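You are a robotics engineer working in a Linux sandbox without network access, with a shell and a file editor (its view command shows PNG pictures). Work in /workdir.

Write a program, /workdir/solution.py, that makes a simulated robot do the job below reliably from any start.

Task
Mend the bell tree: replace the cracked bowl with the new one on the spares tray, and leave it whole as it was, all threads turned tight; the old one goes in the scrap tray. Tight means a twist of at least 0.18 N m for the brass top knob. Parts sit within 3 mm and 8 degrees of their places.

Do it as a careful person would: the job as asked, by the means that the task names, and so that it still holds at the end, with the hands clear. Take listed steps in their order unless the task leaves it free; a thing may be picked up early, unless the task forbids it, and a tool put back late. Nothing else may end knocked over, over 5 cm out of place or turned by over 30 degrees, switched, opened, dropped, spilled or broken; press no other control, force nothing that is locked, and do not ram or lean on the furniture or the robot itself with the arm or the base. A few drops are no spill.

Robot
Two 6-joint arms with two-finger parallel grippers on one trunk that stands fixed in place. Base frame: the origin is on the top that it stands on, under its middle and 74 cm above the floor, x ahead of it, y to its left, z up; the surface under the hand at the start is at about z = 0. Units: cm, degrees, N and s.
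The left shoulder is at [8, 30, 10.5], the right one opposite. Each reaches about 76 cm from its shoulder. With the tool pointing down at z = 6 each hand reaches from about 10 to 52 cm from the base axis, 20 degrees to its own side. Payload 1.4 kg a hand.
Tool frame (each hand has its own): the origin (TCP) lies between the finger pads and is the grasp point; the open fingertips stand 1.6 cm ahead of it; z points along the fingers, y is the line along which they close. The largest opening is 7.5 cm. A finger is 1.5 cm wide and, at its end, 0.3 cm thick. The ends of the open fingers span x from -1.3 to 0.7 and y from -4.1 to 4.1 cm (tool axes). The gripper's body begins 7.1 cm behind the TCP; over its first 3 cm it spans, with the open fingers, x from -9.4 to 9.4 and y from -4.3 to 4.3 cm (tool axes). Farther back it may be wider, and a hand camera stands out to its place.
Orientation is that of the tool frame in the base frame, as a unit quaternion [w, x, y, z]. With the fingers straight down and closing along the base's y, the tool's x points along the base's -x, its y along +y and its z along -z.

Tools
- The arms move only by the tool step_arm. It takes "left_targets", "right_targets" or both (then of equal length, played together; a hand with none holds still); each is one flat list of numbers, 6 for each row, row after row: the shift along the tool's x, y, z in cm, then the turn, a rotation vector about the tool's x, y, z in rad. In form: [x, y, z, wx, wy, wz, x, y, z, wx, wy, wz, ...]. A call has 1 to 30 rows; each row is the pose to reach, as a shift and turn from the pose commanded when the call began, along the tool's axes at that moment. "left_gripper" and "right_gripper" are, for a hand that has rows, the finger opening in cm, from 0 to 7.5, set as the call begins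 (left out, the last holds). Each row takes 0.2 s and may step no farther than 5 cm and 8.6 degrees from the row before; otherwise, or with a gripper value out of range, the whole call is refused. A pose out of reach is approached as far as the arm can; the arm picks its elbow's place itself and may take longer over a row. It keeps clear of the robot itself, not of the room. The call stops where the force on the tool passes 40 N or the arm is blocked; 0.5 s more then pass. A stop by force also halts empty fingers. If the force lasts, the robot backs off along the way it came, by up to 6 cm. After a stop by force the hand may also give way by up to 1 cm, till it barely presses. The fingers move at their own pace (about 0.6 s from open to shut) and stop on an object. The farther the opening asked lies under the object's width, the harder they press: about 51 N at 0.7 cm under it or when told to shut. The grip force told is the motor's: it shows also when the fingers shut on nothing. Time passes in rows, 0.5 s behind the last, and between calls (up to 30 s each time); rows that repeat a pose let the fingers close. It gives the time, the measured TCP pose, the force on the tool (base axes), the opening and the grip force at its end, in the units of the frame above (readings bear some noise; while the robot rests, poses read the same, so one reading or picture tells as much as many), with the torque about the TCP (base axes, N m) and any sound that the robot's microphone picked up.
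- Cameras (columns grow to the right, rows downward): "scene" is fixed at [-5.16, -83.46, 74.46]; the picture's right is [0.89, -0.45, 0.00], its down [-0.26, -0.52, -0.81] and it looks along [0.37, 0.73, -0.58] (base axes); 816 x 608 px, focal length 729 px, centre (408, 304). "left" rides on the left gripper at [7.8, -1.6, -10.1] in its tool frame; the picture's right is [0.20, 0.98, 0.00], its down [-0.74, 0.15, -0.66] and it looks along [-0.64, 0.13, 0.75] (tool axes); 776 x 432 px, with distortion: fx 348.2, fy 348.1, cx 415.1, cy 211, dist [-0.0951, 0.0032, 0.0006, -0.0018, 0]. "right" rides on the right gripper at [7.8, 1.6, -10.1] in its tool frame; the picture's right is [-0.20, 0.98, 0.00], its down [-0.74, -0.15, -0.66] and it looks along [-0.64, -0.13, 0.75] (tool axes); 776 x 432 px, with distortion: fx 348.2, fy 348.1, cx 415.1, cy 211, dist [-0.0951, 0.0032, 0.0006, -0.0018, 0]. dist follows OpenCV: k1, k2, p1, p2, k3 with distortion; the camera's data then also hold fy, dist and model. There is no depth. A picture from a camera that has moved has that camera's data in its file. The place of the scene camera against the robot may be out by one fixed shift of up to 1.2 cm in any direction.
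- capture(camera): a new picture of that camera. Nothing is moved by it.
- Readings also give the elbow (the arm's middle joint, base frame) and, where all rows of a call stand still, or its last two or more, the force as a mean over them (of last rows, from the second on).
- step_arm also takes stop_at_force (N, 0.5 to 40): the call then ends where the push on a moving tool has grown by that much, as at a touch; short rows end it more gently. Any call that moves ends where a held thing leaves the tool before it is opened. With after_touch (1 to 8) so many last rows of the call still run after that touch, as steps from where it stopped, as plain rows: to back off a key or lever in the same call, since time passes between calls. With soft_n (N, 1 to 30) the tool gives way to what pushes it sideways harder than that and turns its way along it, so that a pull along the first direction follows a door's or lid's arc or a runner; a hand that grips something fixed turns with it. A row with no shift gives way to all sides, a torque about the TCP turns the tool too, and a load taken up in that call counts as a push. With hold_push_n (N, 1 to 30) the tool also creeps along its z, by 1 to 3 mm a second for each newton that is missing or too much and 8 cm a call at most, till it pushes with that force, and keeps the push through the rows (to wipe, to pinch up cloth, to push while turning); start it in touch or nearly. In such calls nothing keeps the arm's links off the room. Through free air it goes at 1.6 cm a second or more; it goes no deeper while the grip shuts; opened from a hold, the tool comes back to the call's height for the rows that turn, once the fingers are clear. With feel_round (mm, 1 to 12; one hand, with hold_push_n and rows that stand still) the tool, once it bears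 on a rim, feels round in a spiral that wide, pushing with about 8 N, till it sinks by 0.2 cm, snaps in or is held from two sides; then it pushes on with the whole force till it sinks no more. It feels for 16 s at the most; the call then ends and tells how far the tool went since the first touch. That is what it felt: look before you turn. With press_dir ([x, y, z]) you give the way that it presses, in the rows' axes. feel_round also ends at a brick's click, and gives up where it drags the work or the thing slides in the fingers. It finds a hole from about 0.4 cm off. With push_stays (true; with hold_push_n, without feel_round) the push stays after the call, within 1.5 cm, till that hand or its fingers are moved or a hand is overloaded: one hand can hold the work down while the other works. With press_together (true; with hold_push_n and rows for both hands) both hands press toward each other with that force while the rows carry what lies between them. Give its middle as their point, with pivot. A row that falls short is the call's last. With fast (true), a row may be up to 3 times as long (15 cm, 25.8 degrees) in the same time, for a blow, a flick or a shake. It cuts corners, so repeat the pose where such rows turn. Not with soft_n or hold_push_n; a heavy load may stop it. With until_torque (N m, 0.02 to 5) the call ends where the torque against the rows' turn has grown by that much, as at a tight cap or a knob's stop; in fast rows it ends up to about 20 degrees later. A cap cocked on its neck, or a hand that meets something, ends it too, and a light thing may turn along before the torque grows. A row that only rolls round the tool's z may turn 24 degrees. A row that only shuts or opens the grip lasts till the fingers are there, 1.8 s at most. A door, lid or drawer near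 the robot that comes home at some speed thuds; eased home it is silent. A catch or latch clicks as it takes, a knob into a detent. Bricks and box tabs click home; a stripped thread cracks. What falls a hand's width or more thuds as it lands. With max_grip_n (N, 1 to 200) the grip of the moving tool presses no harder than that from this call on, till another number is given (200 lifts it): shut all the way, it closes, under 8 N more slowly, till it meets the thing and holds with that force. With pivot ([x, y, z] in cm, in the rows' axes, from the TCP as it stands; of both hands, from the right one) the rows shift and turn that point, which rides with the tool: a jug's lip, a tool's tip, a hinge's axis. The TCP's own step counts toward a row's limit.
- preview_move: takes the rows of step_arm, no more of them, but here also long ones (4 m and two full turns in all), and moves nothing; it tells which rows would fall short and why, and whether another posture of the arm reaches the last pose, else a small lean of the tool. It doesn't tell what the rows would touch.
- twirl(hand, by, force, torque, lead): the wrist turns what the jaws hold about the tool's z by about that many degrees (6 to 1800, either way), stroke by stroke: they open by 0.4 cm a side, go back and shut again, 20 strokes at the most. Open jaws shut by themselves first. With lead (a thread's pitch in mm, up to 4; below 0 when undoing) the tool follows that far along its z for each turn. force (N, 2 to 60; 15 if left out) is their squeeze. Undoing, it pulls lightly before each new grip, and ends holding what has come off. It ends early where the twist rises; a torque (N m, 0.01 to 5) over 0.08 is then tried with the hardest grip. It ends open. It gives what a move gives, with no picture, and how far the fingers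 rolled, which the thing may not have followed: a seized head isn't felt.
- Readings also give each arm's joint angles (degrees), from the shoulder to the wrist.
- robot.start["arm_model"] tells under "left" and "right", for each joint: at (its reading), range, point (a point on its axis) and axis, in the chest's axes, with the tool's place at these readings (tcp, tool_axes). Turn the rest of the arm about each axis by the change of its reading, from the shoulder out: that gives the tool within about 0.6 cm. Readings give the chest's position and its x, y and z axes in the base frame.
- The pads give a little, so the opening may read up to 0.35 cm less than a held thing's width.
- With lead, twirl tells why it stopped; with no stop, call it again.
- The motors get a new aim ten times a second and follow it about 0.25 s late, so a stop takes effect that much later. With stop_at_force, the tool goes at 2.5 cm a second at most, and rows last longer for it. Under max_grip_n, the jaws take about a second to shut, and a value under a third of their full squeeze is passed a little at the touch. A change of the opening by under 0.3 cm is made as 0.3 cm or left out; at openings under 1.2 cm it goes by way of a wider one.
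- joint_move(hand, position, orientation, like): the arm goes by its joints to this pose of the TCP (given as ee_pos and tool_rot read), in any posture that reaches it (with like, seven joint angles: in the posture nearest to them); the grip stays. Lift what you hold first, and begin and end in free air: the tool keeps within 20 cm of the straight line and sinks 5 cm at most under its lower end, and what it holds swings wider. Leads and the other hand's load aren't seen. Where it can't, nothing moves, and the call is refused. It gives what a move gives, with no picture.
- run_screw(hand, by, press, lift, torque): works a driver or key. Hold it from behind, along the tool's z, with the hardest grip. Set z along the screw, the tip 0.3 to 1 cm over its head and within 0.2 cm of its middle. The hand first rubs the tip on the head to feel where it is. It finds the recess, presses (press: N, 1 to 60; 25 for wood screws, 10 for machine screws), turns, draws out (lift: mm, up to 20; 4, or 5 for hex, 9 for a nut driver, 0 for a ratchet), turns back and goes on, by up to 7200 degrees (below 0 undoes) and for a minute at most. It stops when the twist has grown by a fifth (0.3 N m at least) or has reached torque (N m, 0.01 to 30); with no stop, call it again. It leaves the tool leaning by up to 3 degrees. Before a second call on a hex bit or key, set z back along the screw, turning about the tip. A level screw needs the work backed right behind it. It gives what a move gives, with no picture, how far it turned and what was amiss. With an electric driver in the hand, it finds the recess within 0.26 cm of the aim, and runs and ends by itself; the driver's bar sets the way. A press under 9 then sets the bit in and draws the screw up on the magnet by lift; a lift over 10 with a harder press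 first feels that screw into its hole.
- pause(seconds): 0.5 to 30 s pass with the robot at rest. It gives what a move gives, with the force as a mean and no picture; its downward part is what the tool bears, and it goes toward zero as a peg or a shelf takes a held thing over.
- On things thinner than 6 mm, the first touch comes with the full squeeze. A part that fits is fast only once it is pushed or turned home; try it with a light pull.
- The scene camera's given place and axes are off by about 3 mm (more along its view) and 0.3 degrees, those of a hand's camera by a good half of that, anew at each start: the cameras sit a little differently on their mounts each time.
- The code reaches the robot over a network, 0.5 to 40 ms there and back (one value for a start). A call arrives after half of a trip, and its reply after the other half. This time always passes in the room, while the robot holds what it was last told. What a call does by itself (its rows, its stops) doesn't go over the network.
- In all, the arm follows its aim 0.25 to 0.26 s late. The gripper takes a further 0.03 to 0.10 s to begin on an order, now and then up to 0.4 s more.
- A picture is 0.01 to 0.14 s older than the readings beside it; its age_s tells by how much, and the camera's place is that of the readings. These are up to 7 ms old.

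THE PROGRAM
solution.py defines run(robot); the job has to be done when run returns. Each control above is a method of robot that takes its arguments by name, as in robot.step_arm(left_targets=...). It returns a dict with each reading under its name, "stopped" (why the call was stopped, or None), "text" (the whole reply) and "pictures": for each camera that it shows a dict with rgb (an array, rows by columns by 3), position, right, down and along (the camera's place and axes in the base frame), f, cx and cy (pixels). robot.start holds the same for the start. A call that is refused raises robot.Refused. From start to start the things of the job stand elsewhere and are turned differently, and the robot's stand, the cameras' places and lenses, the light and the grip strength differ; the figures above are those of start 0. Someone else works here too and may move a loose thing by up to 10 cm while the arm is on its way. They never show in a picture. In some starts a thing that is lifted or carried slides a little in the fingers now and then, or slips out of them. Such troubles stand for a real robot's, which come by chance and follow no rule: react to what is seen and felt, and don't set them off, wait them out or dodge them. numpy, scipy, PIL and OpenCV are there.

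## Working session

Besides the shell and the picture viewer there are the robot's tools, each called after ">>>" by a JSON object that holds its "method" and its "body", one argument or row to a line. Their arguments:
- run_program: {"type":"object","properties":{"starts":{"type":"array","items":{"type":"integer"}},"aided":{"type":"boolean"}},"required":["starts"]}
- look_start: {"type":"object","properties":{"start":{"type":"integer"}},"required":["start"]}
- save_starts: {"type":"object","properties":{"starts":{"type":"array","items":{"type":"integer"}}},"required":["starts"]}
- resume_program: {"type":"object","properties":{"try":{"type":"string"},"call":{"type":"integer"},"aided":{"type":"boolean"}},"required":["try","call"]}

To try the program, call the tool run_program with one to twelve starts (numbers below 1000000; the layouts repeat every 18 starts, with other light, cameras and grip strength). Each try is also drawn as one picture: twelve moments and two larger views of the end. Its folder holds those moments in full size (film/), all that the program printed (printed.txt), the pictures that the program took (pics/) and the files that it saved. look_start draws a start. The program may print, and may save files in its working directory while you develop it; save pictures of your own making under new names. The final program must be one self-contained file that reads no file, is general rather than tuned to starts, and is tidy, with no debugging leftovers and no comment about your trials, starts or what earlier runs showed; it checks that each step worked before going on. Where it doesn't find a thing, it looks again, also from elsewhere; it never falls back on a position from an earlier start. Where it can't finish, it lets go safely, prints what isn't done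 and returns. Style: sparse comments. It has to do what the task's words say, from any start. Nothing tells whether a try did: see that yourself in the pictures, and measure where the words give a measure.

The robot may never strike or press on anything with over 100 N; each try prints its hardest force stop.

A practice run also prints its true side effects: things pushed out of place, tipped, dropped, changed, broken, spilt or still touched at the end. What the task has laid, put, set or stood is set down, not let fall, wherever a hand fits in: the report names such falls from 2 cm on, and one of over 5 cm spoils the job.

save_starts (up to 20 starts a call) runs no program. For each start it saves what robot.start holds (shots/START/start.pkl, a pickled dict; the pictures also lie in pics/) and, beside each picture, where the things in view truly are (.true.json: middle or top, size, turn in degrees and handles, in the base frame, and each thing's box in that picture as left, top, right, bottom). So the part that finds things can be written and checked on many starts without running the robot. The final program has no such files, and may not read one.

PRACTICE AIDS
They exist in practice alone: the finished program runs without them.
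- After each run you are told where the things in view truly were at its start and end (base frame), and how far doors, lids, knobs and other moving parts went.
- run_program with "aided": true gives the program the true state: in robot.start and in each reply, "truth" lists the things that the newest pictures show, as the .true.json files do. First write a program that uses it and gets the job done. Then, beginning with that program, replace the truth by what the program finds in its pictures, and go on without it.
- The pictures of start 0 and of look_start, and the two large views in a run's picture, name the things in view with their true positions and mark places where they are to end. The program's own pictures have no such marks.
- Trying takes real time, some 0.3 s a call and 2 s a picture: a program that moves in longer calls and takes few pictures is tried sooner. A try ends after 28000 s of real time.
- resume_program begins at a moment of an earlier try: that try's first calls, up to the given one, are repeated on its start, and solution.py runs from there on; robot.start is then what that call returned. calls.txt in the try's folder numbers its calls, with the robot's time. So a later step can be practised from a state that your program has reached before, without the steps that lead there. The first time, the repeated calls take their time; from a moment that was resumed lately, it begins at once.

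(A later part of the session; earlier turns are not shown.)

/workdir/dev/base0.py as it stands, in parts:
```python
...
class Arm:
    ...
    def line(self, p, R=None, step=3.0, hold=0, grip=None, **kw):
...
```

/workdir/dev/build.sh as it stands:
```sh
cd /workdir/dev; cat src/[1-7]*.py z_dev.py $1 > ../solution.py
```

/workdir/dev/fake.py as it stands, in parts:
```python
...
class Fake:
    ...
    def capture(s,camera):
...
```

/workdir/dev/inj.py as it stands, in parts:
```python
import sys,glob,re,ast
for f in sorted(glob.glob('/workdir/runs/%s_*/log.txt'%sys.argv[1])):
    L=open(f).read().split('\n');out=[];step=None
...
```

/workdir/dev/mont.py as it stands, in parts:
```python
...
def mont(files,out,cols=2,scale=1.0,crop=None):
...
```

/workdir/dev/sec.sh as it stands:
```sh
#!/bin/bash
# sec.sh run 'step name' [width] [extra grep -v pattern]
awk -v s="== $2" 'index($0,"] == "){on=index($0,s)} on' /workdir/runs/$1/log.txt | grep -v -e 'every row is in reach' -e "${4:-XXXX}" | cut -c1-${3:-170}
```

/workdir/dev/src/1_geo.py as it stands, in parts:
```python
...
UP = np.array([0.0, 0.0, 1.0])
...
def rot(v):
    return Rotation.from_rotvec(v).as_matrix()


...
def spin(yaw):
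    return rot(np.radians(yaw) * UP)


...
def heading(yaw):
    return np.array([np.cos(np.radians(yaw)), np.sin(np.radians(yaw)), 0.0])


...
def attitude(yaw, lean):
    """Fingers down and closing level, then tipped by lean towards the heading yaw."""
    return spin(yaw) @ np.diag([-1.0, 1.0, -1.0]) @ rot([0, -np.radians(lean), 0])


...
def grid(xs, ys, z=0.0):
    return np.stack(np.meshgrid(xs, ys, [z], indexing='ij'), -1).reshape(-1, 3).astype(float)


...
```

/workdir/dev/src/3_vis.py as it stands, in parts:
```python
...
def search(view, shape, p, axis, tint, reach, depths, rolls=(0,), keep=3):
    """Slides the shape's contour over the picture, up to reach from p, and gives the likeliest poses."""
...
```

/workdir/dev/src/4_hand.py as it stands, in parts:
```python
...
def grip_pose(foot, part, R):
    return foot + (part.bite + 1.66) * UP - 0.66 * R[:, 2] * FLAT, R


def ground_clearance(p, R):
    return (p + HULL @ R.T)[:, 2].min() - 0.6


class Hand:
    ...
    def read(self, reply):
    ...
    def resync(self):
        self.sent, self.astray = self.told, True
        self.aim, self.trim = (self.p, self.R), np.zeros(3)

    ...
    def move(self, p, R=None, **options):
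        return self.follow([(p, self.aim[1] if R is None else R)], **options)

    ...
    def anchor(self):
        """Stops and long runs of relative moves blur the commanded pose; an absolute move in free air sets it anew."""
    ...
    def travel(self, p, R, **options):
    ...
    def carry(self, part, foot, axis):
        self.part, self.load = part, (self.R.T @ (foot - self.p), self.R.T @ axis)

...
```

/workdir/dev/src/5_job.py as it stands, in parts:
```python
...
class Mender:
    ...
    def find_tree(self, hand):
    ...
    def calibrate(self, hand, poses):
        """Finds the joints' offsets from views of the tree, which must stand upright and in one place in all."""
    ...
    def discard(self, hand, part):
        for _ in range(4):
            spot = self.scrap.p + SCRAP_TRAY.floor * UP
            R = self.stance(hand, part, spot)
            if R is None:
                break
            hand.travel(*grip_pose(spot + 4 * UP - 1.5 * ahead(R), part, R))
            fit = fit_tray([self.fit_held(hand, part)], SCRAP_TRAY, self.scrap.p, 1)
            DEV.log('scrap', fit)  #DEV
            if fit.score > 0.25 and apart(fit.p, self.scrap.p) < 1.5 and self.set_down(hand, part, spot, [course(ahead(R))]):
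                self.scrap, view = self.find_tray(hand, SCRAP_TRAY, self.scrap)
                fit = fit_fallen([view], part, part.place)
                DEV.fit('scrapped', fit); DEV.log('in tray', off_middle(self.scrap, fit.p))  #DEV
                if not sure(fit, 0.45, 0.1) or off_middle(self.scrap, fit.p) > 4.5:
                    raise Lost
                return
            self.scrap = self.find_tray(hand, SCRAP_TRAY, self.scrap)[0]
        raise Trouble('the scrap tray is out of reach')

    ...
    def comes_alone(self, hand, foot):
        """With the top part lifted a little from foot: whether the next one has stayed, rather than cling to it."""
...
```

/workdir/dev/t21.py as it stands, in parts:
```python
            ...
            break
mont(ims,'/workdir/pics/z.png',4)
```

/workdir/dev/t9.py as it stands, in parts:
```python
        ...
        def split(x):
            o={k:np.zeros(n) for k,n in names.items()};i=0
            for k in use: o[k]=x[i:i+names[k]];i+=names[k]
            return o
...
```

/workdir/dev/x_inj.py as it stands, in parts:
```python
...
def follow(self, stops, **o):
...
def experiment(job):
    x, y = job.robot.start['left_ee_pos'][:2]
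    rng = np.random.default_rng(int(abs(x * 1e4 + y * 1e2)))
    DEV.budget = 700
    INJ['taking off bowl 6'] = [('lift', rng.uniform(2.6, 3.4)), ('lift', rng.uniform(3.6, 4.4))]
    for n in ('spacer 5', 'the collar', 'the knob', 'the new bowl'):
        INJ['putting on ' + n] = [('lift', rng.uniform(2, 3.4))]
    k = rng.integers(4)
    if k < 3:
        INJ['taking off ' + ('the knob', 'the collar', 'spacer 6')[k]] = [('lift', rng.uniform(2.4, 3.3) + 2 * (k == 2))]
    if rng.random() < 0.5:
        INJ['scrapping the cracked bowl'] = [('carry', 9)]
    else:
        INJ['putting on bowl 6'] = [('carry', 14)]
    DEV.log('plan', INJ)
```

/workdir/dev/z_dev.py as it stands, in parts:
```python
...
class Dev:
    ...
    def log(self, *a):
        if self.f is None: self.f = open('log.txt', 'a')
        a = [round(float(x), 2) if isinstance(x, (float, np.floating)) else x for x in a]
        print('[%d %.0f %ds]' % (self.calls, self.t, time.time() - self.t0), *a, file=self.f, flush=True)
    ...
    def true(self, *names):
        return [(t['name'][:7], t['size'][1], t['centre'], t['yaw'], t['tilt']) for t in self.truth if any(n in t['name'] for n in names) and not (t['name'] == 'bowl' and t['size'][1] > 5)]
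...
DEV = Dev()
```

```bash
cd /workdir/dev; ./sec.sh 015_start46 'putting on spacer 5' 135 'preview' | sed -n '/NOTE lies/,$p' | head -52 | sed 's/putting on spacer 5//; s/F \[[^]]*\] Tz [-0-9.]*//'; grep -h "landing" ../runs/015_start{46,47,51,54,52}/log.txt | grep -v " 32.0 0 " | cut -c1-100
```

```text
[468 512 1237s] NOTE lies [-0.97  0.24  0.05] [('wooden ', 1.5, [41.9, 23.7, 0.8], 74.0, 90), ('wooden ', 1.5, [40.2, 33.1, 1.1], 49.0,
[471 514 1239s]     mv l [39.83 23.98  5.96] err [ 0.06 -0.07  0.23] [ 0.1 -0.1  0.3]  gap 7.49 0.1
[472 514 1239s]   shot 107 left 
[472 514 1239s]   fit spacer 5 [42.98 23.24  0.88] [-55.3  14.6] score 0.85 hue 0.88 sup 30.42
[473 516 1241s]     mv l [41.43 23.63  3.19] err [0.14 0.01 0.46] [-0.2 -0.6 -0.1]  gap 3.48 0.1
[474 516 1242s]   shot 108 left 
[474 516 1242s]   fit spacer 5 [42.93 23.25  0.76] [-55.4  14.4] score 0.84 hue 0.68 sup 31.9
[475 518 1243s]     mv l [41.39 23.64  1.88] err [ 0.14 -0.03  0.42] [-0.1 -0.6  0.2]  gap 3.19 0.0
[476 518 1243s]     mv l [41.39 23.64  1.88] err [ 0.09 -0.04  0.09] [-0.2 -0.6  0. ]  gap 3.19 0.0
[477 519 1244s]     mv l [41.39 23.64  1.88] err [ 0.04 -0.07  0.05] [-0.2 -0.6  0. ]  gap 3.19 0.0
[478 521 1246s]     mv l [41.39 23.64  1.88] err [-0.02  0.   -0.05] [-0.2 -0.6  0. ]  gap 1.42 30.9
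[479 522 1247s]     mv l [41.39 23.64  5.38] err [-0.21  0.08 -0.51] [-0.2 -0.2 -0. ]  gap 1.42 30.6
[482 524 1249s]     mv l [39.63 24.05  6.46] err [-0.03  0.    0.27] [-0.5 -0.5 -0.2]  gap 1.42 31.2
[483 524 1250s]   shot 109 left 
[483 524 1250s]   fit held [40.84 23.75  5.28] [-54.2   8.4] score 0.86 hue 0.68 sup 14.5
[485 524 1250s] landing [40.15 24.99  1.65] 75.0 40.0 0 1.51
[486 528 1255s]     mv l [40.15 24.99  5.65] err [-0.01 -0.06  0.43] [ 0.2 -0.8 -0.3]  gap 1.42 30.5
[487 530 1257s]     mv l [40.15 24.99  1.65] err [ 0.07 -0.04  1.62] [-0.1 -0.8 -0. ]  gap 1.42 30.6
[488 531 1258s]     mv l [40.22 24.95  3.28] err [-0.01 -0.07  0.24] [-0.1 -0.5 -0.2]  gap 2.9 0.1
[489 532 1259s]     mv l [40.22 24.95  6.78] err [-0.07 -0.02 -0.07] [-0.2 -0.1 -0. ]  gap 2.9 0.1
[490 532 1260s]   shot 110 left 
[490 532 1260s]   fit spacer 5 [39.37 22.57 -0.05] [-0.2  0.3] score 0.5 hue 0.87 sup 8.4
[493 537 1264s]     mv l [38.23 24.27  5.96] err [-0.04 -0.1   0.51] [-0.3 -0.7  0.1]  gap 7.49 0.0
[494 537 1264s]   shot 111 left 
[494 537 1265s]   fit spacer 5 [41.77 22.56 -2.34] [-0.3 -0.3] score 0.46 hue 0.6 sup 8.54
[496 539 1266s]     mv l [33.66 25.08 15.  ] err [0.   0.01 0.3 ] [-0.2 -0.5 -0. ]  gap 7.49 0.2
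[497 539 1267s]   shot 112 left 
[497 539 1267s] NOTE lead left [39.04 22.47  0.  ]
[500 541 1269s]     mv l [37.23 22.88  5.96] err [ 0.05 -0.09  0.51] [-0.3 -0.7  0.1]  gap 7.49 0.0
[501 541 1270s]   shot 113 left 
[501 541 1270s]   fit spacer 5 [42.48 22.66 -2.67] [-0.1  0.4] score 0.48 hue 0.62 sup 8.89
[503 544 1272s]     mv l [44.61 24.81 15.  ] err [-0.04 -0.26  0.37] [-0.2 -1.  -0.2]  gap 7.49 0.1
[504 544 1272s] anchor [0.01 0.   0.02]
[505 544 1273s]   shot 114 left 
[507 546 1275s]     mv l [39.08 32.9  15.  ] err [ 0.09 -0.08 -0.18] [0.  0.2 0.1]  gap 7.49 0.1
[508 546 1276s]   shot 115 left 
[508 546 1276s] NOTE lead left [39.72 22.99  0.  ]
[511 548 1277s]     mv l [37.91 23.37  5.96] err [-0.1   0.09  0.35] [-0.2 -0.2  0.1]  gap 7.49 0.0
[512 548 1278s]   shot 116 left 
[512 548 1278s]   fit spacer 5 [42.59 22.62 -2.78] [-0.2  0.2] score 0.41 hue 0.65 sup 5.35
[514 550 1280s]     mv l [31.08 33.05 15.  ] err [-0.03 -0.14  0.18] [-0.1  0.1 -0.1]  gap 7.49 0.1
[515 550 1281s]   shot 117 left 
[517 552 1282s]     mv l [25.77 22.73 15.  ] err [ 0.03 -0.03  0.1 ] [ 0.  -0.5 -0.3]  gap 7.49 0.1
[518 552 1283s]   shot 118 left 
[520 556 1286s]     mv l [31.48 16.1  15.  ] err [-0.02  0.02 -0.07] [-0.  -0.3  0. ]  gap 7.49 0.1
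[521 556 1288s]   shot 119 left 
[523 559 1290s]     mv l [39.51 16.8  15.  ] err [-0.04  0.06  0.09] [-0.  -0.3 -0.2]  gap 7.49 0.0
[524 559 1291s]   shot 120 left 
[526 561 1292s]     mv l [33.66 25.08 15.  ] err [-0.06 -0.17 -0.17] [ 0.2  0.6 -0.1]  gap 7.49 0.0
[527 561 1293s]   shot 121 left 
[527 561 1293s] NOTE lead left [39.03 22.5   0.  ]
[529 563 1295s]     mv l [36.44 20.15 15.  ] err [ 0.12 -0.1   0.24] [-0.  -0.7 -0.4]  gap 7.49 0.1
[194 258 862s] landing [18.22 52.98  1.74] 62.0 28.0 0 0.79
[485 524 1250s] landing [40.15 24.99  1.65] 75.0 40.0 0 1.51
[549 582 1318s] landing [40.15 24.97  1.48] 75.0 40.0 0 1.38
[580 615 1415s] landing [40.21 25.11  1.51] 75.0 40.0 0 1.0
[611 649 1453s] landing [40.25 24.91  1.92] 75.0 44.0 0 1.66
[642 684 1491s] landing [40.2  24.95  1.7 ] 75.0 40.0 0 1.75
[105 181 633s] landing [ 9.24 55.91  1.88] 83.0 28.0 0 0.61
[542 572 1190s] landing [28.71 43.68  1.63] 114.0 40.0 0 1.6
[573 603 1226s] landing [28.72 43.83  1.6 ] 114.0 40.0 0 2.05
[219 281 826s] landing [37.48 43.35  1.94] 23.0 28.0 0 1.17
[457 488 1110s] landing [28.03 44.96  1.82] 117.0 44.0 0.08 5.48
[488 516 1145s] landing [29.13 43.18  1.87] -53.0 40.0 0 1.72
[105 173 551s] landing [15.77 54.12  1.78] 68.0 28.0 0 0.28
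[434 469 1140s] landing [31.53 37.59  1.82] 99.0 44.0 0.22 0.47
[466 502 1177s] landing [31.46 37.32  1.59] 99.0 40.0 0 0.71
[498 534 1215s] landing [31.51 37.41  1.87] 99.0 44.0 0 4.56
[562 586 1274s] landing [31.52 37.29  1.74] 99.0 40.0 0 2.33
[108 173 604s] landing [47.51 22.67  1.85] -10.0 28.0 0 1.38
[546 582 1228s] landing [40.46 34.26  3.38] 90.0 52.0 0.45 81.8
[577 607 1259s] landing [40.45 34.19  3.38] 90.0 52.0 0.62 80.97
[607 631 1291s] landing [40.46 34.06  3.38] 90.0 52.0 0.5 81.5
[637 657 1324s] landing [40.44 34.06  3.38] 90.0 52.0 0.32 81.86
[668 683 1357s] landing [40.44 34.09  3.38] 90.0 52.0 0.29 81.81
[697 707 1388s] landing [40.45 34.29  3.38] 90.0 52.0 0.55 81.18
[727 733 1415s] landing [40.45 34.1   3.38] 90.0 52.0 0.49 81.09
[756 757 1443s] landing [40.44 34.03  3.38] 90.0 52.0 0.47 81.53
[785 781 1471s] landing [40.47 34.11  3.38] 90.0 52.0 0.55 80.93
```

```bash
cd /workdir/dev; for s in 47 51 54; do ./sec.sh 015_start$s 'putting on spacer 5' 190 'preview' | grep -A6 -B1 landing | sed 's/putting on spacer 5//; s/\] \[.*F \[[^]]*\] Tz [-0-9.]*//' | grep -v "gap 2\|gap 3\|shot\|--"; done | cut -c1-100;  ./sec.sh 015_start54 'putting on spacer 5' 190 'preview' | grep -e "shot" -e landing -e "fit held" | cut -c1-40 | head -20
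```

```text
[540 572 1190s]   fit held [29.92 43.27  5.21] [-47.1 -28. ] score 0.86 hue 1.0 sup 12.83
[542 572 1190s] landing [28.71 43.68  1.63] 114.0 40.0 0 1.6
[543 576 1195s]     mv l [28.71 43.68  5.63] err [ 0.   -0.    0.09 gap 1.4 28.2
[544 578 1197s]     mv l [28.71 43.68  1.63] err [ 0.06 -0.03  1.22 gap 1.4 27.3
[547 580 1201s]   fit spacer 5 [28.49 44.21 -0.8 ] [0.4 0.1] score 0.46 hue 0.81 sup 6.0
[571 603 1226s]   fit held [29.79 43.17  5.09] [-47.8 -27.4] score 0.86 hue 0.82 sup 15.16
[573 603 1226s] landing [28.72 43.83  1.6 ] 114.0 40.0 0 2.05
[574 607 1230s]     mv l [28.72 43.83  5.6 ] err [-0.06 -0.02  0.02 gap 1.4 28.4
[575 608 1232s]     mv l [28.72 43.83  1.6 ] err [-0.    0.08  1.18 gap 1.4 28.3
[578 611 1235s]   fit spacer 5 [29.32 42.9  -0.24] [-0.1 -0.5] score 0.8 hue 0.94 sup 20.4
[455 488 1110s]   fit held [29.28 44.61  5.26] [-47.5 -30.7] score 0.86 hue 0.35 sup 16.19
[457 488 1110s] landing [28.03 44.96  1.82] 117.0 44.0 0.08 5.48
[458 492 1114s]     mv l [28.03 44.96  5.82] err [0.01 0.03 0.14 gap 1.43 29.8
[459 493 1116s]     mv l [28.03 44.96  1.82] err [0.02 0.01 1.88 gap 1.43 29.2
[462 496 1119s]   fit spacer 5 [28.78 46.21 -1.37] [0. 0.] score 0.44 hue 0.78 sup 1.99
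[486 516 1145s]   fit held [29.5  44.54  5.01] [-46.2 -29.8] score 0.86 hue 0.74 sup 15.74
[488 516 1145s] landing [29.13 43.18  1.87] -53.0 40.0 0 1.72
[489 520 1150s]     mv l [29.13 43.18  5.87] err [0.04 0.04 0.16 gap 1.43 27.3
[490 522 1151s]     mv l [29.13 43.18  1.87] err [0.01 0.02 1.23 gap 1.41 27.1
[493 524 1154s]   fit spacer 5 [28.33 44.28 -0.39] [ 0.1 -0.4] score 0.8 hue 0.29 sup 20.55
[432 469 1140s]   fit held [32.64 36.76  5.31] [-54.  -12.9] score 0.82 hue 0.76 sup 16.1
[434 469 1140s] landing [31.53 37.59  1.82] 99.0 44.0 0.22 0.47
[435 474 1144s]     mv l [31.53 37.59  5.82] err [-0.09 -0.1   0.04 gap 1.41 27.0
[436 475 1146s]     mv l [31.53 37.59  1.82] err [-0.06 -0.01  1.64 gap 1.41 27.5
[439 477 1149s]   fit spacer 5 [31.7  34.5   0.07] [ 0.7 -0.2] score 0.32 hue 0.53 sup 0.74
[464 502 1176s]   fit held [32.68 36.64  5.06] [-52.7 -14.3] score 0.85 hue 0.71 sup 14.41
[466 502 1177s] landing [31.46 37.32  1.59] 99.0 40.0 0 0.71
[467 506 1182s]     mv l [31.46 37.32  5.59] err [0.04 0.22 0.04 gap 1.43 27.5
[468 508 1183s]     mv l [31.46 37.32  1.59] err [0.01 0.14 1.29 gap 1.43 26.8
[471 510 1187s]   fit spacer 5 [30.05 37.77 -1.71] [-0.   0.3] score 0.51 hue 0.93 sup 8.14
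[496 534 1214s]   fit held [33.03 36.78  5.3 ] [-54.4 -15.1] score 0.85 hue 0.42 sup 14.75
[498 534 1215s] landing [31.51 37.41  1.87] 99.0 44.0 0 4.56
[499 538 1219s]     mv l [31.51 37.41  5.87] err [-0.1   0.08  0.15 gap 1.43 28.1
[500 540 1221s]     mv l [31.51 37.41  1.87] err [-0.02  0.13  1.51 gap 1.43 27.6
[503 542 1224s]   fit spacer 5 [32.78 38.43 -1.23] [0. 0.] score 0.61 hue 0.87 sup 4.65
[560 586 1273s]   fit held [32.72 36.7   5.34] [-52.7 -15.4] score 0.83 hue 0.67 sup 13.16
[562 586 1274s] landing [31.52 37.29  1.74] 99.0 40.0 0 2.33
[563 590 1279s]     mv l [31.52 37.29  5.74] err [-0.2  -0.05  0.16 gap 1.43 26.8
[564 592 1281s]     mv l [31.52 37.29  1.74] err [-0.11  0.1   1.06 gap 1.43 27.7
[567 594 1284s]   fit spacer 5 [31.49 36.34  0.86] [0.8 2. ] score 0.84 hue 0.84 sup 23.15
[395 436 1102s]   shot 89 left putting o
[397 437 1104s]   shot 90 left putting o
[412 454 1120s]   shot 93 left putting o
[415 456 1123s]   shot 94 left putting o
[419 458 1125s]   shot 95 left putting o
[423 462 1130s]   shot 96 left putting o
[425 463 1132s]   shot 97 left putting o
[432 469 1140s]   shot 98 left putting o
[432 469 1140s]   fit held [32.64 36.76 
[434 469 1140s] landing [31.53 37.59  1.
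[439 477 1149s]   shot 99 left putting o
[442 481 1153s]   shot 100 left putting 
[445 483 1155s]   shot 101 left putting 
[450 487 1158s]   shot 102 left putting 
[454 492 1164s]   shot 103 left putting 
[456 494 1166s]   shot 104 left putting 
[464 502 1176s]   shot 105 left putting 
[464 502 1176s]   fit held [32.68 36.64 
[466 502 1177s] landing [31.46 37.32  1.
[471 510 1187s]   shot 106 left putting 
```

```bash
cd /workdir/dev; ./sec.sh 015_start54 'putting on spacer 5' 260 'preview' | grep -A3 landing | head -8; ls ../runs/015_start54/film | head -20; ./sec.sh 015_start52 'putting on bowl 6' 170 'preview' | grep -A7 -B9 landing | head -18
```

```text
[434 469 1140s] landing [31.53 37.59  1.82] 99.0 44.0 0.22 0.47
[435 474 1144s]     mv l [31.53 37.59  5.82] err [-0.09 -0.1   0.04] [ 0.3  0.  -0.2] F [0.9 1.7 3. ] Tz -0.14 gap 1.41 27.0
[436 475 1146s]     mv l [31.53 37.59  1.82] err [-0.06 -0.01  1.64] [ 0.2 -0.1  0.1] F [-2.8 -1.8 11.8] Tz -0.17 gap 1.41 27.5
[437 476 1147s]     mv l [31.47 37.58  3.46] err [ 0.06 -0.04  0.17] [ 0.1 -0.1  0.1] F [-0.1 -0.9  0.3] Tz -0.03 gap 2.91 0.1
--
[466 502 1177s] landing [31.46 37.32  1.59] 99.0 40.0 0 0.71
[467 506 1182s]     mv l [31.46 37.32  5.59] err [0.04 0.22 0.04] [ 0.6 -0.3 -0.1] F [0.6 0.3 3.1] Tz 0.07 gap 1.43 27.5
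[468 508 1183s]     mv l [31.46 37.32  1.59] err [0.01 0.14 1.29] [ 0.4 -0.1 -0.1] F [-1.1  0.6  8.9] Tz -0.09 gap 1.43 26.8
00_0s.png
01_37s.png
02_80s.png
03_115s.png
04_194s.png
05_283s.png
06_410s.png
07_524s.png
08_645s.png
09_720s.png
10_859s.png
11_1024s.png
[536 573 1216s]   shot 125 left putting on bowl 6
[536 573 1216s]   fit bowl 6 [29.4   8.26  1.76] [-0.7  0.8] score 0.72 hue 0.76 sup 46.85
[537 574 1217s]     mv l [29.01  8.61  1.82] err [0.1  0.04 0.28] [-0.1 -0.2 -0.1] F [-0.2  0.6  1.7] Tz -0.07 gap 5.71 0.0
[538 574 1218s]     mv l [29.01  8.61  1.82] err [0.04 0.01 0.02] [-0.2 -0.2 -0.1] F [-0.9  0.1 -1.9] Tz -0.02 gap 5.71 0.0
[539 577 1220s]     mv l [29.01  8.61  1.82] err [0.06 0.02 0.02] [-0.2 -0.2 -0.1] F [0.7 0.7 0.6] Tz -0.03 gap 3.76 26.5
[540 578 1221s]     mv l [29.01  8.61  5.32] err [-0.12  0.27 -0.57] [ 0.2  0.4 -0. ] F [ 0.6 -1.2 -2.7] Tz -0.03 gap 3.76 26.8
[543 582 1227s]     mv l [40.03 32.99  5.81] err [-0.11  0.    0.21] [-0.1  0.  -0.4] F [-0.5 -0.4  2.9] Tz -0.02 gap 3.76 26.8
[544 582 1228s]   shot 126 left putting on bowl 6
[544 582 1228s]   fit held [40.87 33.15  5.55] [-14.   -1.4] score 0.81 hue 0.9 sup 36.97
[546 582 1228s] landing [40.46 34.26  3.38] 90.0 52.0 0.45 81.8
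[547 586 1234s]     mv l [40.46 34.26  7.38] err [ 0.17  0.03 -0.06] [ 0.4 -0.9 -0.7] F [-5.8 -5.9 -0.3] Tz -0.12 gap 3.76 26.6
[548 586 1235s] anchor [ 0.01 -0.04 -0.07]
[549 588 1236s]     mv l [40.46 34.26  3.38] err [0.   0.15 0.45] [ 0.4 -0.3 -0.3] F [ 0.  -1.   2.3] Tz 0.03 gap 3.76 26.8
[550 589 1238s]     mv l [40.47 34.41  3.83] err [0.01 0.02 0.07] [ 0.3 -0.4 -0.1] F [-0.7 -0.9  1. ] Tz 0.01 gap 5.35 0.0
[551 590 1239s]     mv l [40.47 34.41  7.33] err [-0.02  0.   -0.41] [-0.2  0.4 -0.1] F [ 4.2  2.2 -2.3] Tz 0.07 gap 5.35 0.1
[553 593 1241s]     mv l [36.9  32.85 15.  ] err [ 0.18  0.1  -0.07] [-0.1  0.3  0.2] F [5.9 1.  2.2] Tz 0.09 gap 5.35 0.1
[554 593 1242s]   shot 127 left putting on bowl 6
--
```

```bash
cd /workdir/dev; cat > x_lean.py <<'EOF'


def experiment(job):
    h = job.left; DEV.budget = 2000
    h.anchor(); job.right.anchor()
    job.find_tree(h)
    job.calibrate(h, [(0, 2, 25.5, 34), (40, 2, 25, 40), (-45, 2, 25, 42), (-45, 11, 14, 35), (-15, 10, 16, 25)])
    p = np.array([38, 38, 0.])
    for gap, yaw, lean in ((1.4, 15, 32), (1.4, 100, 0), (1.4, 100, -30), (1.4, 100, -40), (1.4, 100, -50), (4, 100, -50), (4, 100, -62), (1.4, -70, -40), (1.4, -70, -50), (1.4, -70, 50), (1.4, -70, 62)):
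        R = attitude(yaw, lean)
        h.travel(p + 9 * UP, R, grip=gap)
        z = 7
        while z > -1:
            h.move(p + z * UP, wait=1)
            if h.p[2] - z > 0.7: break
            z -= 0.7
        DEV.log('NOTE contact', gap, yaw, lean, h.p[2], 'clear', ground_clearance(h.p, h.R), 'T', h.torque)
        job.robot.capture(camera='scene')
        h.move(p + 9 * UP)
    return True
EOF
bash build.sh x_lean.py
```

```text
(no output)
```

>>> {"method": "run_program", "body": {
  "starts": [1],
  "aided": true
}}

```text
start 1: the program crashed; ended at 88 s after 96 calls; force stops 0; side effects: none; picture: runs/016_start1/film.png
truly, at the start (base frame, cm): bell tree stand middle [16.7, 4.1, 10.1], turned -148.0 degrees; bowl middle [16.7, 4.1, 4.6], turned -148.0 degrees; bowl middle [16.7, 4.1, 7.1], turned -148.0 degrees; bowl middle [16.7, 4.1, 9.6], turned -148.0 degrees; bowl middle [21.0, 24.3, 1.5], turned -138.0 degrees; bowl middle [16.7, 4.1, 14.6], turned -148.0 degrees; bowl middle [16.7, 4.1, 17.0], turned -148.0 degrees; red collar middle [16.7, 4.1, 18.4], turned -148.0 degrees; brass top knob middle [16.7, 4.1, 20.2], turned -148.0 degrees; cracked bowl middle [16.7, 4.1, 12.1], turned -148.0 degrees; bell tree leaflet middle [50.9, -37.3, 13.3], turned -90.0 degrees; scrap tray middle [23.3, -22.3, 1.3], turned -105.0 degrees; spares tray middle [23.0, 21.7, 0.6], turned -98.0 degrees; blue t-shirt middle [43.7, -1.9, 3.2], its own corners (two of the hem, then the upper outer ends) [[51.6, -1.5, 0.1], [44.4, -2.3, 0.1], [38.8, 7.9, 0.1], [49.2, -9.6, 0.1]], the middle of its top edge [35.3, 0.3, 0.5], 20% lying open
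truly, at the end (base frame, cm): bell tree stand middle [16.7, 4.1, 10.1], turned -148.0 degrees; bowl middle [16.7, 4.1, 4.6], turned -148.0 degrees; bowl middle [16.7, 4.1, 7.1], turned -148.0 degrees; bowl middle [16.7, 4.1, 9.6], turned -148.0 degrees; bowl middle [21.0, 24.3, 1.5], turned -138.0 degrees; bowl middle [16.7, 4.1, 14.6], turned -148.0 degrees; bowl middle [16.7, 4.1, 17.0], turned -148.0 degrees; red collar middle [16.7, 4.1, 18.4], turned -148.0 degrees; brass top knob middle [16.7, 4.1, 20.2], turned -148.0 degrees; cracked bowl middle [16.7, 4.1, 12.1], turned -148.0 degrees; bell tree leaflet middle [50.9, -37.3, 13.3], turned -90.0 degrees; scrap tray middle [23.3, -22.3, 1.3], turned -105.0 degrees; spares tray middle [23.0, 21.7, 0.6], turned -98.0 degrees; blue t-shirt middle [43.7, -1.9, 3.2], its own corners (two of the hem, then the upper outer ends) [[51.6, -1.5, 0.1], [44.4, -2.3, 0.1], [38.8, 7.9, 0.1], [49.2, -9.6, 0.1]], the middle of its top edge [35.3, 0.3, 0.5], 20% lying open
Traceback (most recent call last):
  File "solution.py", line 1476, in run
    if DEV.experiment(job): return  #DEV
       ~~~~~~~~~~~~~~^^^^^
  File "solution.py", line 1553, in experiment
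    if 'experiment' in globals(): return experiment(job)
                                         ~~~~~~~~~~^^^^^
  File "solution.py", line 1567, in experiment
    h.travel(p + 9 * UP, R, grip=gap)
    ~~~~~~~~^^^^^^^^^^^^^^^^^^^^^^^^^
  File "solution.py", line 680, in travel
    if self.follow(self.route(p, R), **options):
       ~~~~~~~~~~~^^^^^^^^^^^^^^^^^^^^^^^^^^^^^
  File "solution.py", line 592, in follow
    raise Trouble('the %s hand cannot get to %s' % (self.side, np.round(stops[-1][0], 1)))
<run_path>.Trouble: the left hand cannot get to [38. 38.  9.]
```

```bash
cd /workdir/dev; grep -B1 "NOTE" ../runs/016_start1/log.txt | cut -c1-150 | grep -v "^--"; ls ../runs/016_start1/pics/*scene.png
```

```text
[33 32 27s]     mv l [38.  38.   0.7] err [ 0.02 -0.02  0.78] [ 0.1 -0.2  0. ] F [-0.7 -0.5  8.2] Tz 0.03 gap 1.45 0.1
[33 32 27s] NOTE contact 1.4 15 32 1.48 clear 0.87 T [ 0.11 -0.07  0.03]
[47 47 36s]     mv l [38. 38. -0.] err [0.04 0.04 1.31] [ 0.2 -0.1 -0.1] F [1.7 1.6 9.3] Tz 0.05 gap 1.46 0.3
[47 47 36s] NOTE contact 1.4 100 0 1.31 clear 0.7 T [0.1  0.13 0.05]
[60 58 44s]     mv l [38.  38.   0.7] err [0.03 0.01 0.82] [ 0.1 -0.3  0.1] F [-2.7 -1.2  3.9] Tz 0.04 gap 1.45 0.0
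[60 58 44s] NOTE contact 1.4 100 -30 1.52 clear 0.9 T [0.13 0.13 0.04]
[73 70 52s]     mv l [38.  38.   0.7] err [0.1  0.02 1.06] [ 0.5  0.  -0.1] F [1.1 1.4 5.8] Tz -0.04 gap 1.46 0.2
[73 70 52s] NOTE contact 1.4 100 -40 1.76 clear 0.83 T [ 0.68  0.14 -0.04]
[83 78 59s]     mv l [38.  38.   2.8] err [ 0.01 -0.03  0.82] [ 0.2 -0.1 -0.1] F [-0.3  0.8  4.1] Tz -0.08 gap 1.45 0.0
[83 78 59s] NOTE contact 1.4 100 -50 3.62 clear 0.65 T [ 0.43  0.21 -0.08]
[94 87 65s]     mv l [38.  38.   2.8] err [0.07 0.01 0.88] [ 0.1 -0.1 -0. ] F [-0.8 -1.   4.5] Tz -0.15 gap 3.94 0.0
[94 87 65s] NOTE contact 4 100 -50 3.68 clear 0.7 T [ 0.43  0.21 -0.15]
../runs/016_start1/pics/000_scene.png
../runs/016_start1/pics/003_scene.png
../runs/016_start1/pics/039_scene.png
../runs/016_start1/pics/055_scene.png
../runs/016_start1/pics/070_scene.png
../runs/016_start1/pics/085_scene.png
../runs/016_start1/pics/096_scene.png
../runs/016_start1/pics/108_scene.png
```

```bash
cd /workdir/dev; ./sec.sh 015_start49 'taking off the knob' 150 'preview\| mv \|anchor' | sed -n '/inject/,$p' | sed 's/taking off the knob//' | head -40;  ./sec.sh 015_start47 'scrapping' 130 'preview\| mv \|anchor' | sed -n '/inject/,$p' | sed 's/scrapping the cracked bowl//' | head -36
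```

```text
[105 180 619s] NOTE inject lift 2.68 [('brass t', 2.5, [26.0, 55.8, 1.2], 122.0, 90)]
[105 180 619s] NOTE lost ['  File "solution.py", line 685, in travel']
[108 183 622s]   shot 21 right 
[108 183 622s]   fit tree [20.27  0.03 18.57] [0.5 0.6] score 0.74 hue 0.68 sup 186.32
[108 183 622s]   fit seated [19.5   0.69 18.5 ] [ 0.4 -0.2] score 0.33 hue 0.0 sup 1.38
[108 183 622s] seat off the knob -0.06 0.33 0.0
[108 183 622s] NOTE fell the knob
[112 189 627s]   shot 22 left 
[117 197 635s]   shot 23 right 
[117 197 635s] NOTE lead right [18.95 -0.04  0.  ]
[120 200 638s]   shot 24 right 
[120 200 640s] NOTE lies [0.34 0.94 0.  ] [('brass t', 2.5, [26.0, 55.8, 1.2], 122.0, 90)]
[124 210 650s]   shot 25 left 
[127 213 654s]   shot 26 left 
[130 216 657s]   shot 27 left 
[133 218 661s]   shot 28 left 
[136 220 664s]   shot 29 left 
[139 223 667s]   shot 30 left 
[143 230 674s]   shot 31 right 
[143 230 674s] NOTE lead right [18.71 -0.17  0.  ]
[146 233 678s]   shot 32 right 
[146 233 679s] NOTE lies [ 0.52 -0.62 -0.59] [('brass t', 2.5, [26.0, 55.8, 1.2], 122.0, 90)]
[149 240 685s]   shot 33 right 
[154 247 692s]   shot 34 right 
[157 253 698s]   shot 35 right 
[160 255 701s]   shot 36 right 
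[160 255 701s] Traceback (most recent call last):
  File "solution.py", line 1480, in run
    step(*args)
    ~~~~^^^^^^^
  File "solution.py", line 1440, in transfer
    self.pick_up(hand, part)
    ~~~~~~~~~~~~^^^^^^^^^^^^
  File "solution.py", line 1004, in pick_up
    seeker, axis = self.find(hand, part)
                   ~~~~~~~~~^^^^^^^^^^^^
  File "solution.py", line 978, in find
    raise Trouble('%s was not found within reach' % part.name)
<run_path>.Trouble: the knob was not found within reach

[278 354 932s] NOTE inject carry 9 [('bowl', 4.8, [34.4, 28.8, 1.5], 148.0, 0), ('bowl', 4.4, [23.0, 49.1, 0.9], -10.0, 0), ('bowl
[278 354 932s] NOTE lost ['  File "solution.py", line 685, in travel']
[279 355 933s] NOTE fell bowl 4
[283 359 937s]   shot 63 right 
[283 359 937s] NOTE lead right [23.29 -2.36  0.  ]
[286 362 940s]   shot 64 right 
[290 365 945s]   shot 65 right 
[290 365 945s] NOTE lies [-0.   -0.02  1.  ] [('bowl', 4.8, [34.4, 28.8, 1.5], 148.0, 0), ('bowl', 4.4, [23.0, 49.1, 0.9], -10.0, 
[294 366 947s]   shot 66 right 
[294 366 948s]   fit bowl 4 [23.44 -1.75 -0.21] [-0.3 -1.5] score 0.66 hue 0.51 sup 43.0
[296 368 950s]   shot 67 right 
[296 368 950s]   fit bowl 4 [23.38 -1.77 -0.12] [-0.7 -1.5] score 0.62 hue 0.36 sup 44.57
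[300 372 954s]   shot 68 right 
[300 372 954s] NOTE lead right [23.16 -2.35  0.  ]
[303 374 957s]   shot 69 right 
[307 378 959s]   shot 70 right 
[307 378 960s] NOTE lies [ 0.   -0.02  1.  ] [('bowl', 4.8, [34.4, 28.8, 1.5], 148.0, 0), ('bowl', 4.4, [23.0, 49.1, 0.9], -10.0, 
[311 379 961s]   shot 71 right 
[311 379 962s]   fit bowl 4 [23.47 -1.77 -0.18] [-0.2 -0.7] score 0.67 hue 0.51 sup 44.23
[313 380 963s]   shot 72 right 
[313 380 963s]   fit bowl 4 [23.36 -1.72 -0.15] [-0.6 -1.9] score 0.61 hue 0.37 sup 43.28
[317 384 967s]   shot 73 right 
[317 384 967s] NOTE lead right [23.18 -2.36  0.  ]
[320 387 970s]   shot 74 right 
[324 390 973s]   shot 75 right 
[324 390 974s] NOTE lies [ 0.   -0.03  1.  ] [('bowl', 4.8, [34.4, 28.8, 1.5], 148.0, 0), ('bowl', 4.4, [23.0, 49.1, 0.9], -10.0, 
[328 392 976s]   shot 76 right 
[328 392 976s]   fit bowl 4 [23.54 -1.79 -0.17] [-0.4 -1.4] score 0.67 hue 0.48 sup 44.55
[330 393 978s]   shot 77 right 
[330 393 978s]   fit bowl 4 [23.37 -1.77 -0.17] [-0.2 -1.6] score 0.61 hue 0.37 sup 43.84
[334 397 982s]   shot 78 right 
[334 397 982s] NOTE lead right [23.22 -2.37  0.  ]
[337 400 986s]   shot 79 right 
[341 403 989s]   shot 80 right 
[341 403 989s] NOTE lies [-0.01 -0.02  1.  ] [('bowl', 4.8, [34.4, 28.8, 1.5], 148.0, 0), ('bowl', 4.4, [23.0, 49.1, 0.9], -10.0, 
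[345 404 991s]   shot 81 right 
```

```bash
cd /workdir/dev; cat > t23.py <<'EOF'
import sys,glob,re,collections,numpy as np
import matplotlib;matplotlib.use('Agg');import matplotlib.pyplot as plt
D=collections.defaultdict(list)
for f in sorted(sum([glob.glob('/workdir/runs/%s_*/log.txt'%a) for a in sys.argv[1:]],[])):
    for l in open(f):
        if '] == ' in l: kind=(re.findall('cracked|knob|collar|spacer|bowl',l[:l.index('[',5)])+['-'])[0]
        m=re.search(r'  fit (.*?) \[.*score ([-\d.]+) hue ([-\d.]+)',l)
        if m:
            w=m.group(1);w=w if w in('tree','held','seated','far','stayed','came','scrapped') else 'lying'
            D[w,kind if w!='tree' else '-'].append((float(m.group(2)),float(m.group(3))))
fig,ax=plt.subplots(2,3,figsize=(14,8))
for a,w in zip(ax.flat,('tree','held','seated','far','stayed','lying')):
    for (x,k),v in sorted(D.items()):
        if x==w: v=np.array(v);a.plot(*(v+np.random.uniform(-.004,.004,v.shape)).T,'.',label=k,ms=4)
    a.set_title(w);a.legend();a.grid();a.set_xlim(.2,.95)
plt.tight_layout();plt.savefig('/workdir/pics/z.png',dpi=90)
EOF
python3 t23.py 013 014 015
```

```text
Traceback (most recent call last):
  File "/workdir/dev/t23.py", line 2, in <module>
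    import matplotlib;matplotlib.use('Agg');import matplotlib.pyplot as plt
    ^^^^^^^^^^^^^^^^^
ModuleNotFoundError: No module named 'matplotlib'
```

View /workdir/pics/z.png

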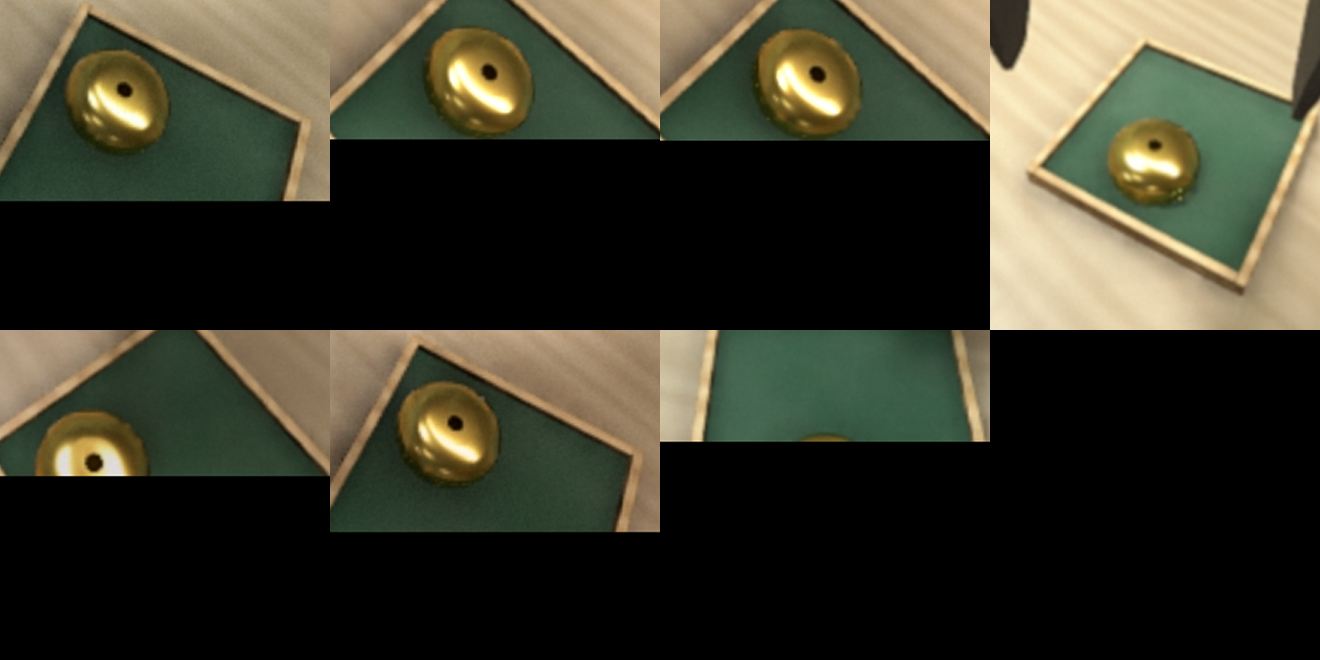

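```bash
cd /workdir/dev; python3 - <<'EOF'
s=open('t23.py').read()
s=s.replace("import matplotlib;matplotlib.use('Agg');import matplotlib.pyplot as plt","import cv2;from mont import mont")
s=s[:s.index('fig,ax')]+'''
C={'-':(0,0,0),'cracked':(0,150,0),'knob':(0,0,255),'collar':(255,0,0),'spacer':(200,0,200),'bowl':(230,160,0)};ims=[]
for w in ('tree','held','seated','far','stayed','lying'):
    im=np.full((340,420,3),255,np.uint8);X=lambda s,h:(int((s-.2)*520+20),int(320-h*300))
    for g in np.arange(0,1.01,.1): cv2.line(im,X(g,0),X(g,1),(225,)*3);cv2.line(im,X(.2,g),X(.95,g),(225,)*3);cv2.putText(im,'%.1f'%g,X(g-.02,-.05),0,.35,0);cv2.putText(im,'%.1f'%g,X(.16,g),0,.35,0)
    cv2.putText(im,w,(30,15),0,.6,0)
    for (x,k),v in D.items():
        if x==w:
            for s,h in v: cv2.circle(im,X(s+np.random.uniform(-.004,.004),h),2,C[k],-1)
    ims.append(im)
for i,k in enumerate(C): cv2.putText(ims[0],k,(30,60+18*i),0,.5,C[k])
mont(ims,'/workdir/pics/z.png',3)
'''
open('t23.py','w').write(s)
EOF
python3 t23.py 013 014 015
```

```text
(no output)
```

View /workdir/pics/z.png

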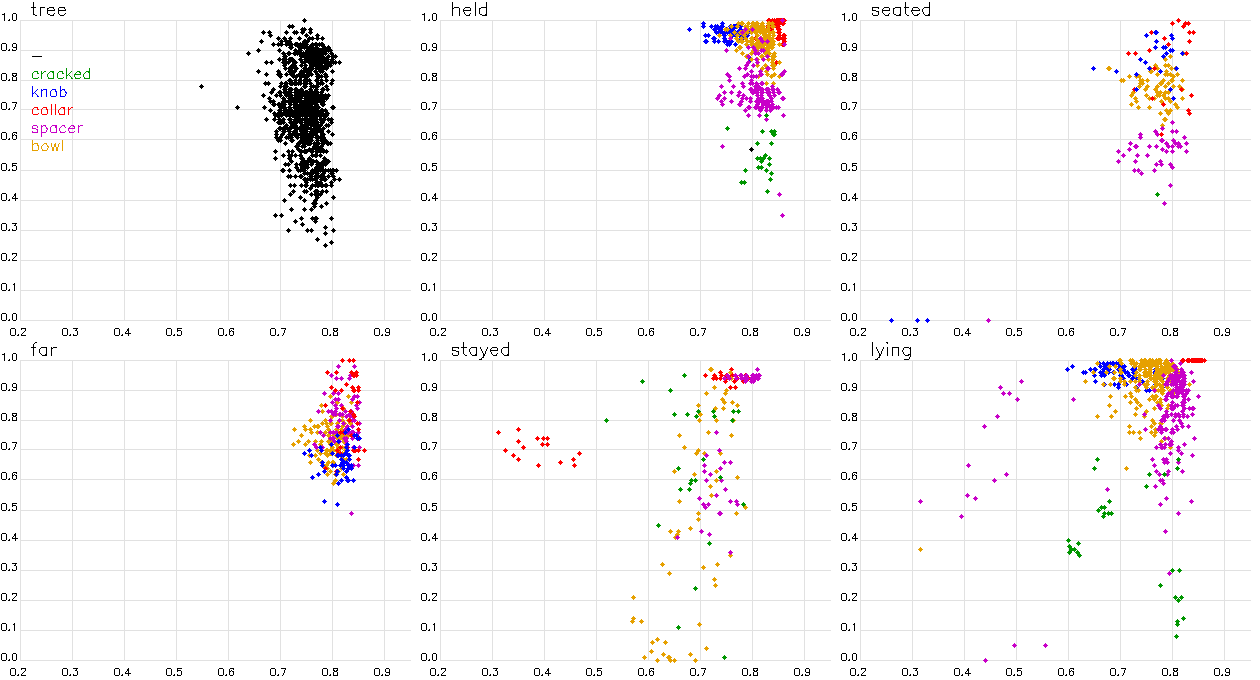

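```bash
cd /workdir/runs; for f in 01[2-5]_*/log.txt; do n=$(awk '/\] == /{on=index($0,"off the collar")} on && /fit stayed/' $f | wc -l); [ $n -gt 1 ] && echo -n "${f%/*}:$n "; done; echo; cd ../dev; ./sec.sh 014_start43 'taking off the collar' 150 'preview\|shot' | head -34
```

```text
012_start25:4 012_start29:3 012_start31:4 013_start27:6 013_start30:3 013_start32:4 013_start33:2 014_start37:2 014_start39:3 014_start43:4 015_start48:2 
[114 177 558s] == taking off the collar [('bell tr', 12.4, [23.1, 5.8, 10.1], -129.0, 0), ('bowl', 4.8, [30.3, 33.2, 1.5], 22.0, 0), ('bowl', 4.4, [23
[116 181 561s]     mv l [19.53 10.39 24.  ] err [ 0.21 -0.21 -0.06] [-0.1  0.  -0.4] F [ 4.3 -3.2  5.8] Tz -0.14 gap 4.03 0.1
[117 181 562s]   fit tree [23.5   5.68 20.07] [0.6 0.2] score 0.77 hue 0.75 sup 128.44
[118 182 563s]     mv l [23.27  5.95 20.36] err [ 0.1  -0.16 -0.21] [0.2 0.1 0.3] F [ 2.5 -6.   5. ] Tz 0.11 gap 4.73 0.1
[119 182 565s]   fit tree [23.4   5.79 18.04] [0.7 0.4] score 0.77 hue 0.72 sup 148.29
[120 184 565s]     mv l [23.18  6.07 20.15] err [ 0.07 -0.16 -0.14] [0.4 0.  0.3] F [ 0.8 -1.8  0.7] Tz 0.04 gap 4.73 0.0
[121 184 566s]     mv l [23.18  6.07 20.15] err [ 0.05 -0.07 -0.01] [0.2 0.  0.2] F [-0.5 -1.2  0.3] Tz 0.02 gap 4.73 0.0
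[122 186 578s]     mv l [23.18  6.07 20.15] err [ 0.02 -0.07 -0.03] [ 0.2  0.1 -0. ] F [-0.4 -0.4 -0.5] Tz 0.0 gap 2.12 30.4
[123 188 584s]     mv l [23.18  6.07 21.75] err [ 0.01  0.03 -0.19] [0.2 0.1 0.1] F [-1.2  1.8 -3.7] Tz 0.04 gap 2.12 30.1
[124 188 586s]   fit stayed [23.46  5.66 16.26] [1.1 1.7] score 0.46 hue 0.67 sup 15.91
[124 188 586s]   fit came [23.37  5.82 17.59] [ 1.2 -0.2] score 0.81 hue 0.96 sup 45.96
[124 188 586s] NOTE clings
[125 189 590s]     mv l [23.18  6.07 20.15] err [ 0.04 -0.   -0.01] [0.4 0.3 0. ] F [ 2.8 -6.5  6.5] Tz 0.09 gap 2.12 29.9
[126 190 593s]     mv l [23.18  6.07 20.15] err [ 0.1   0.09 -0.06] [0.3 0.2 0.2] F [-0.6  0.7  0.1] Tz 0.05 gap 3.33 0.0
[127 192 604s]     mv l [23.18  6.07 20.15] err [ 0.07  0.05 -0.1 ] [0.  0.  0.2] F [-0.6  0.5 -0.4] Tz 0.03 gap 2.12 27.1
[128 193 611s]     mv l [23.18  6.07 21.75] err [ 0.06  0.07 -0.14] [-0.   0.2  0.2] F [-5.7  4.4 -8.2] Tz 0.12 gap 2.12 27.3
[129 193 612s]   fit stayed [23.19  6.06 16.75] [2.2 3.2] score 0.43 hue 0.66 sup 13.26
[129 193 612s]   fit came [23.42  5.87 17.7 ] [ 1.6 -0.7] score 0.81 hue 0.98 sup 45.83
[129 193 612s] NOTE clings
[130 194 620s]     mv l [23.18  6.07 20.15] err [ 0.01 -0.01 -0.07] [-0.   0.1  0. ] F [ 1.7 -1.4  1.8] Tz 0.0 gap 2.09 29.8
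[131 196 624s]     mv l [23.18  6.07 20.15] err [ 0.03  0.03 -0.07] [0.  0.2 0. ] F [-1.1  1.4 -0.7] Tz 0.04 gap 3.39 0.0
[132 198 637s]     mv l [23.18  6.07 20.15] err [ 0.02  0.02 -0.07] [0.  0.2 0. ] F [-0.4  0.7 -0.3] Tz 0.01 gap 2.09 30.5
[133 198 643s]     mv l [23.18  6.07 21.75] err [-0.04  0.03 -0.06] [0.1 0.3 0. ] F [-1.   2.3 -3.9] Tz 0.02 gap 2.09 29.5
[134 198 644s]   fit stayed [23.45  6.03 16.52] [-0.9  1.2] score 0.39 hue 0.65 sup 10.05
[134 198 644s]   fit came [23.32  5.84 17.76] [ 1.7 -0.7] score 0.81 hue 0.98 sup 46.33
[134 198 644s] NOTE clings
[135 200 649s]     mv l [23.18  6.07 20.15] err [-0.06 -0.02 -0.02] [0.5 0.5 0.1] F [ 1.9 -2.4  3.4] Tz 0.02 gap 2.06 29.7
[136 201 651s]     mv l [23.18  6.07 20.15] err [-0.05 -0.01 -0.03] [0.6 0.6 0.1] F [ 0.6 -0.5 -0.3] Tz -0.02 gap 3.36 0.0
[137 203 661s]     mv l [23.18  6.07 20.15] err [-0.06 -0.03  0.12] [-0.   0.2  0.1] F [-0.2 -0.2 -0.4] Tz -0.02 gap 2.06 28.4
[138 204 665s]     mv l [23.18  6.07 21.75] err [0.07 0.07 0.  ] [-0.1  0.1  0.3] F [-2.4  2.7 -4.2] Tz 0.06 gap 2.06 28.7
[139 204 666s]   fit stayed [23.35  5.9  16.15] [ 2.3 -1.6] score 0.78 hue 0.93 sup 54.77
[139 204 666s]   fit came [23.29  5.96 17.87] [ 0.5 -1.7] score 0.41 hue 0.39 sup 10.13
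[140 205 669s]     mv l [23.18  6.07 23.41] err [0.03 0.17 0.04] [-0.2  0.   0.2] F [-2.2  5.5 -7.8] Tz -0.05 gap 2.06 28.5
[143 209 673s]     mv l [47.83 24.85  6.11] err [0.31 0.1  0.16] [ 0.2 -0.6  0.2] F [1.8 0.6 2.4] Tz 0.04 gap 2.06 29.0
```

```bash
cd /workdir/dev; ls ../runs/014_start43/ | head -30 | tr '\n' ' '; sed -n 120,128p ../runs/014_start43/calls.txt | cut -c1-120; cat > x_cling.py <<'EOF'


def experiment(job):
    h = job.left; DEV.budget = 2000
    part = job.stack[-1]
    h.read(job.robot.start); h.resync()
    foot = np.array([23.4, 5.79, 18.04])
    h.carry(part, foot + 1.41 * UP, UP)
    p, R = h.aim
    mode = open('/workdir/dev/MODE').read().split()
    for m in mode:
        if m == 'wiggle':
            h.follow([(p + 0.5 * heading(a), R) for a in range(0, 450, 45)] + [(p, R)])
        if m == 'rock':
            h.follow([(p, rot(k * R[:, 1]) @ R) for k in (0.15, -0.15, 0)])
        if m == 'shake':
            h.follow([(p + k * UP, R) for k in (-1, 1, -1, 1, 0)], swing=24)
        if m == 'press':
            h.follow([(p - 2.2 * UP, R)] * 3 + [(p, R)], pace=0.9)
        if m == 'twist':
            h.follow([grip_pose(foot - 0.4 * UP, part, spin(a) @ R) for a in (0, 0, 15, -15, 0)] + [(p, R)], pace=0.9)
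        DEV.log('NOTE', m, job.comes_alone(h, foot), DEV.true('collar', 'bowl', 'stand'))
    return True
EOF
echo "wiggle rock shake press twist" > MODE; echo /workdir/runs/014_start43/ck114.pkl > RESUME; bash build.sh x_cling.py
```

```text
calls.txt ck0.pkl ck114.pkl ck152.pkl ck174.pkl ck199.pkl ck222.pkl ck244.pkl ck271.pkl ck306.pkl ck348.pkl ck380.pkl ck415.pkl ck448.pkl ck475.pkl ck49.pkl film film.png log.txt pics printed.txt shots.pkl solution.py 120 183.5 s step_arm
121 184.2 s step_arm
122 186.5 s step_arm
123 187.5 s step_arm
124 187.5 s capture
125 188.6 s step_arm
126 189.9 s step_arm
127 191.7 s step_arm
128 192.7 s step_arm
```

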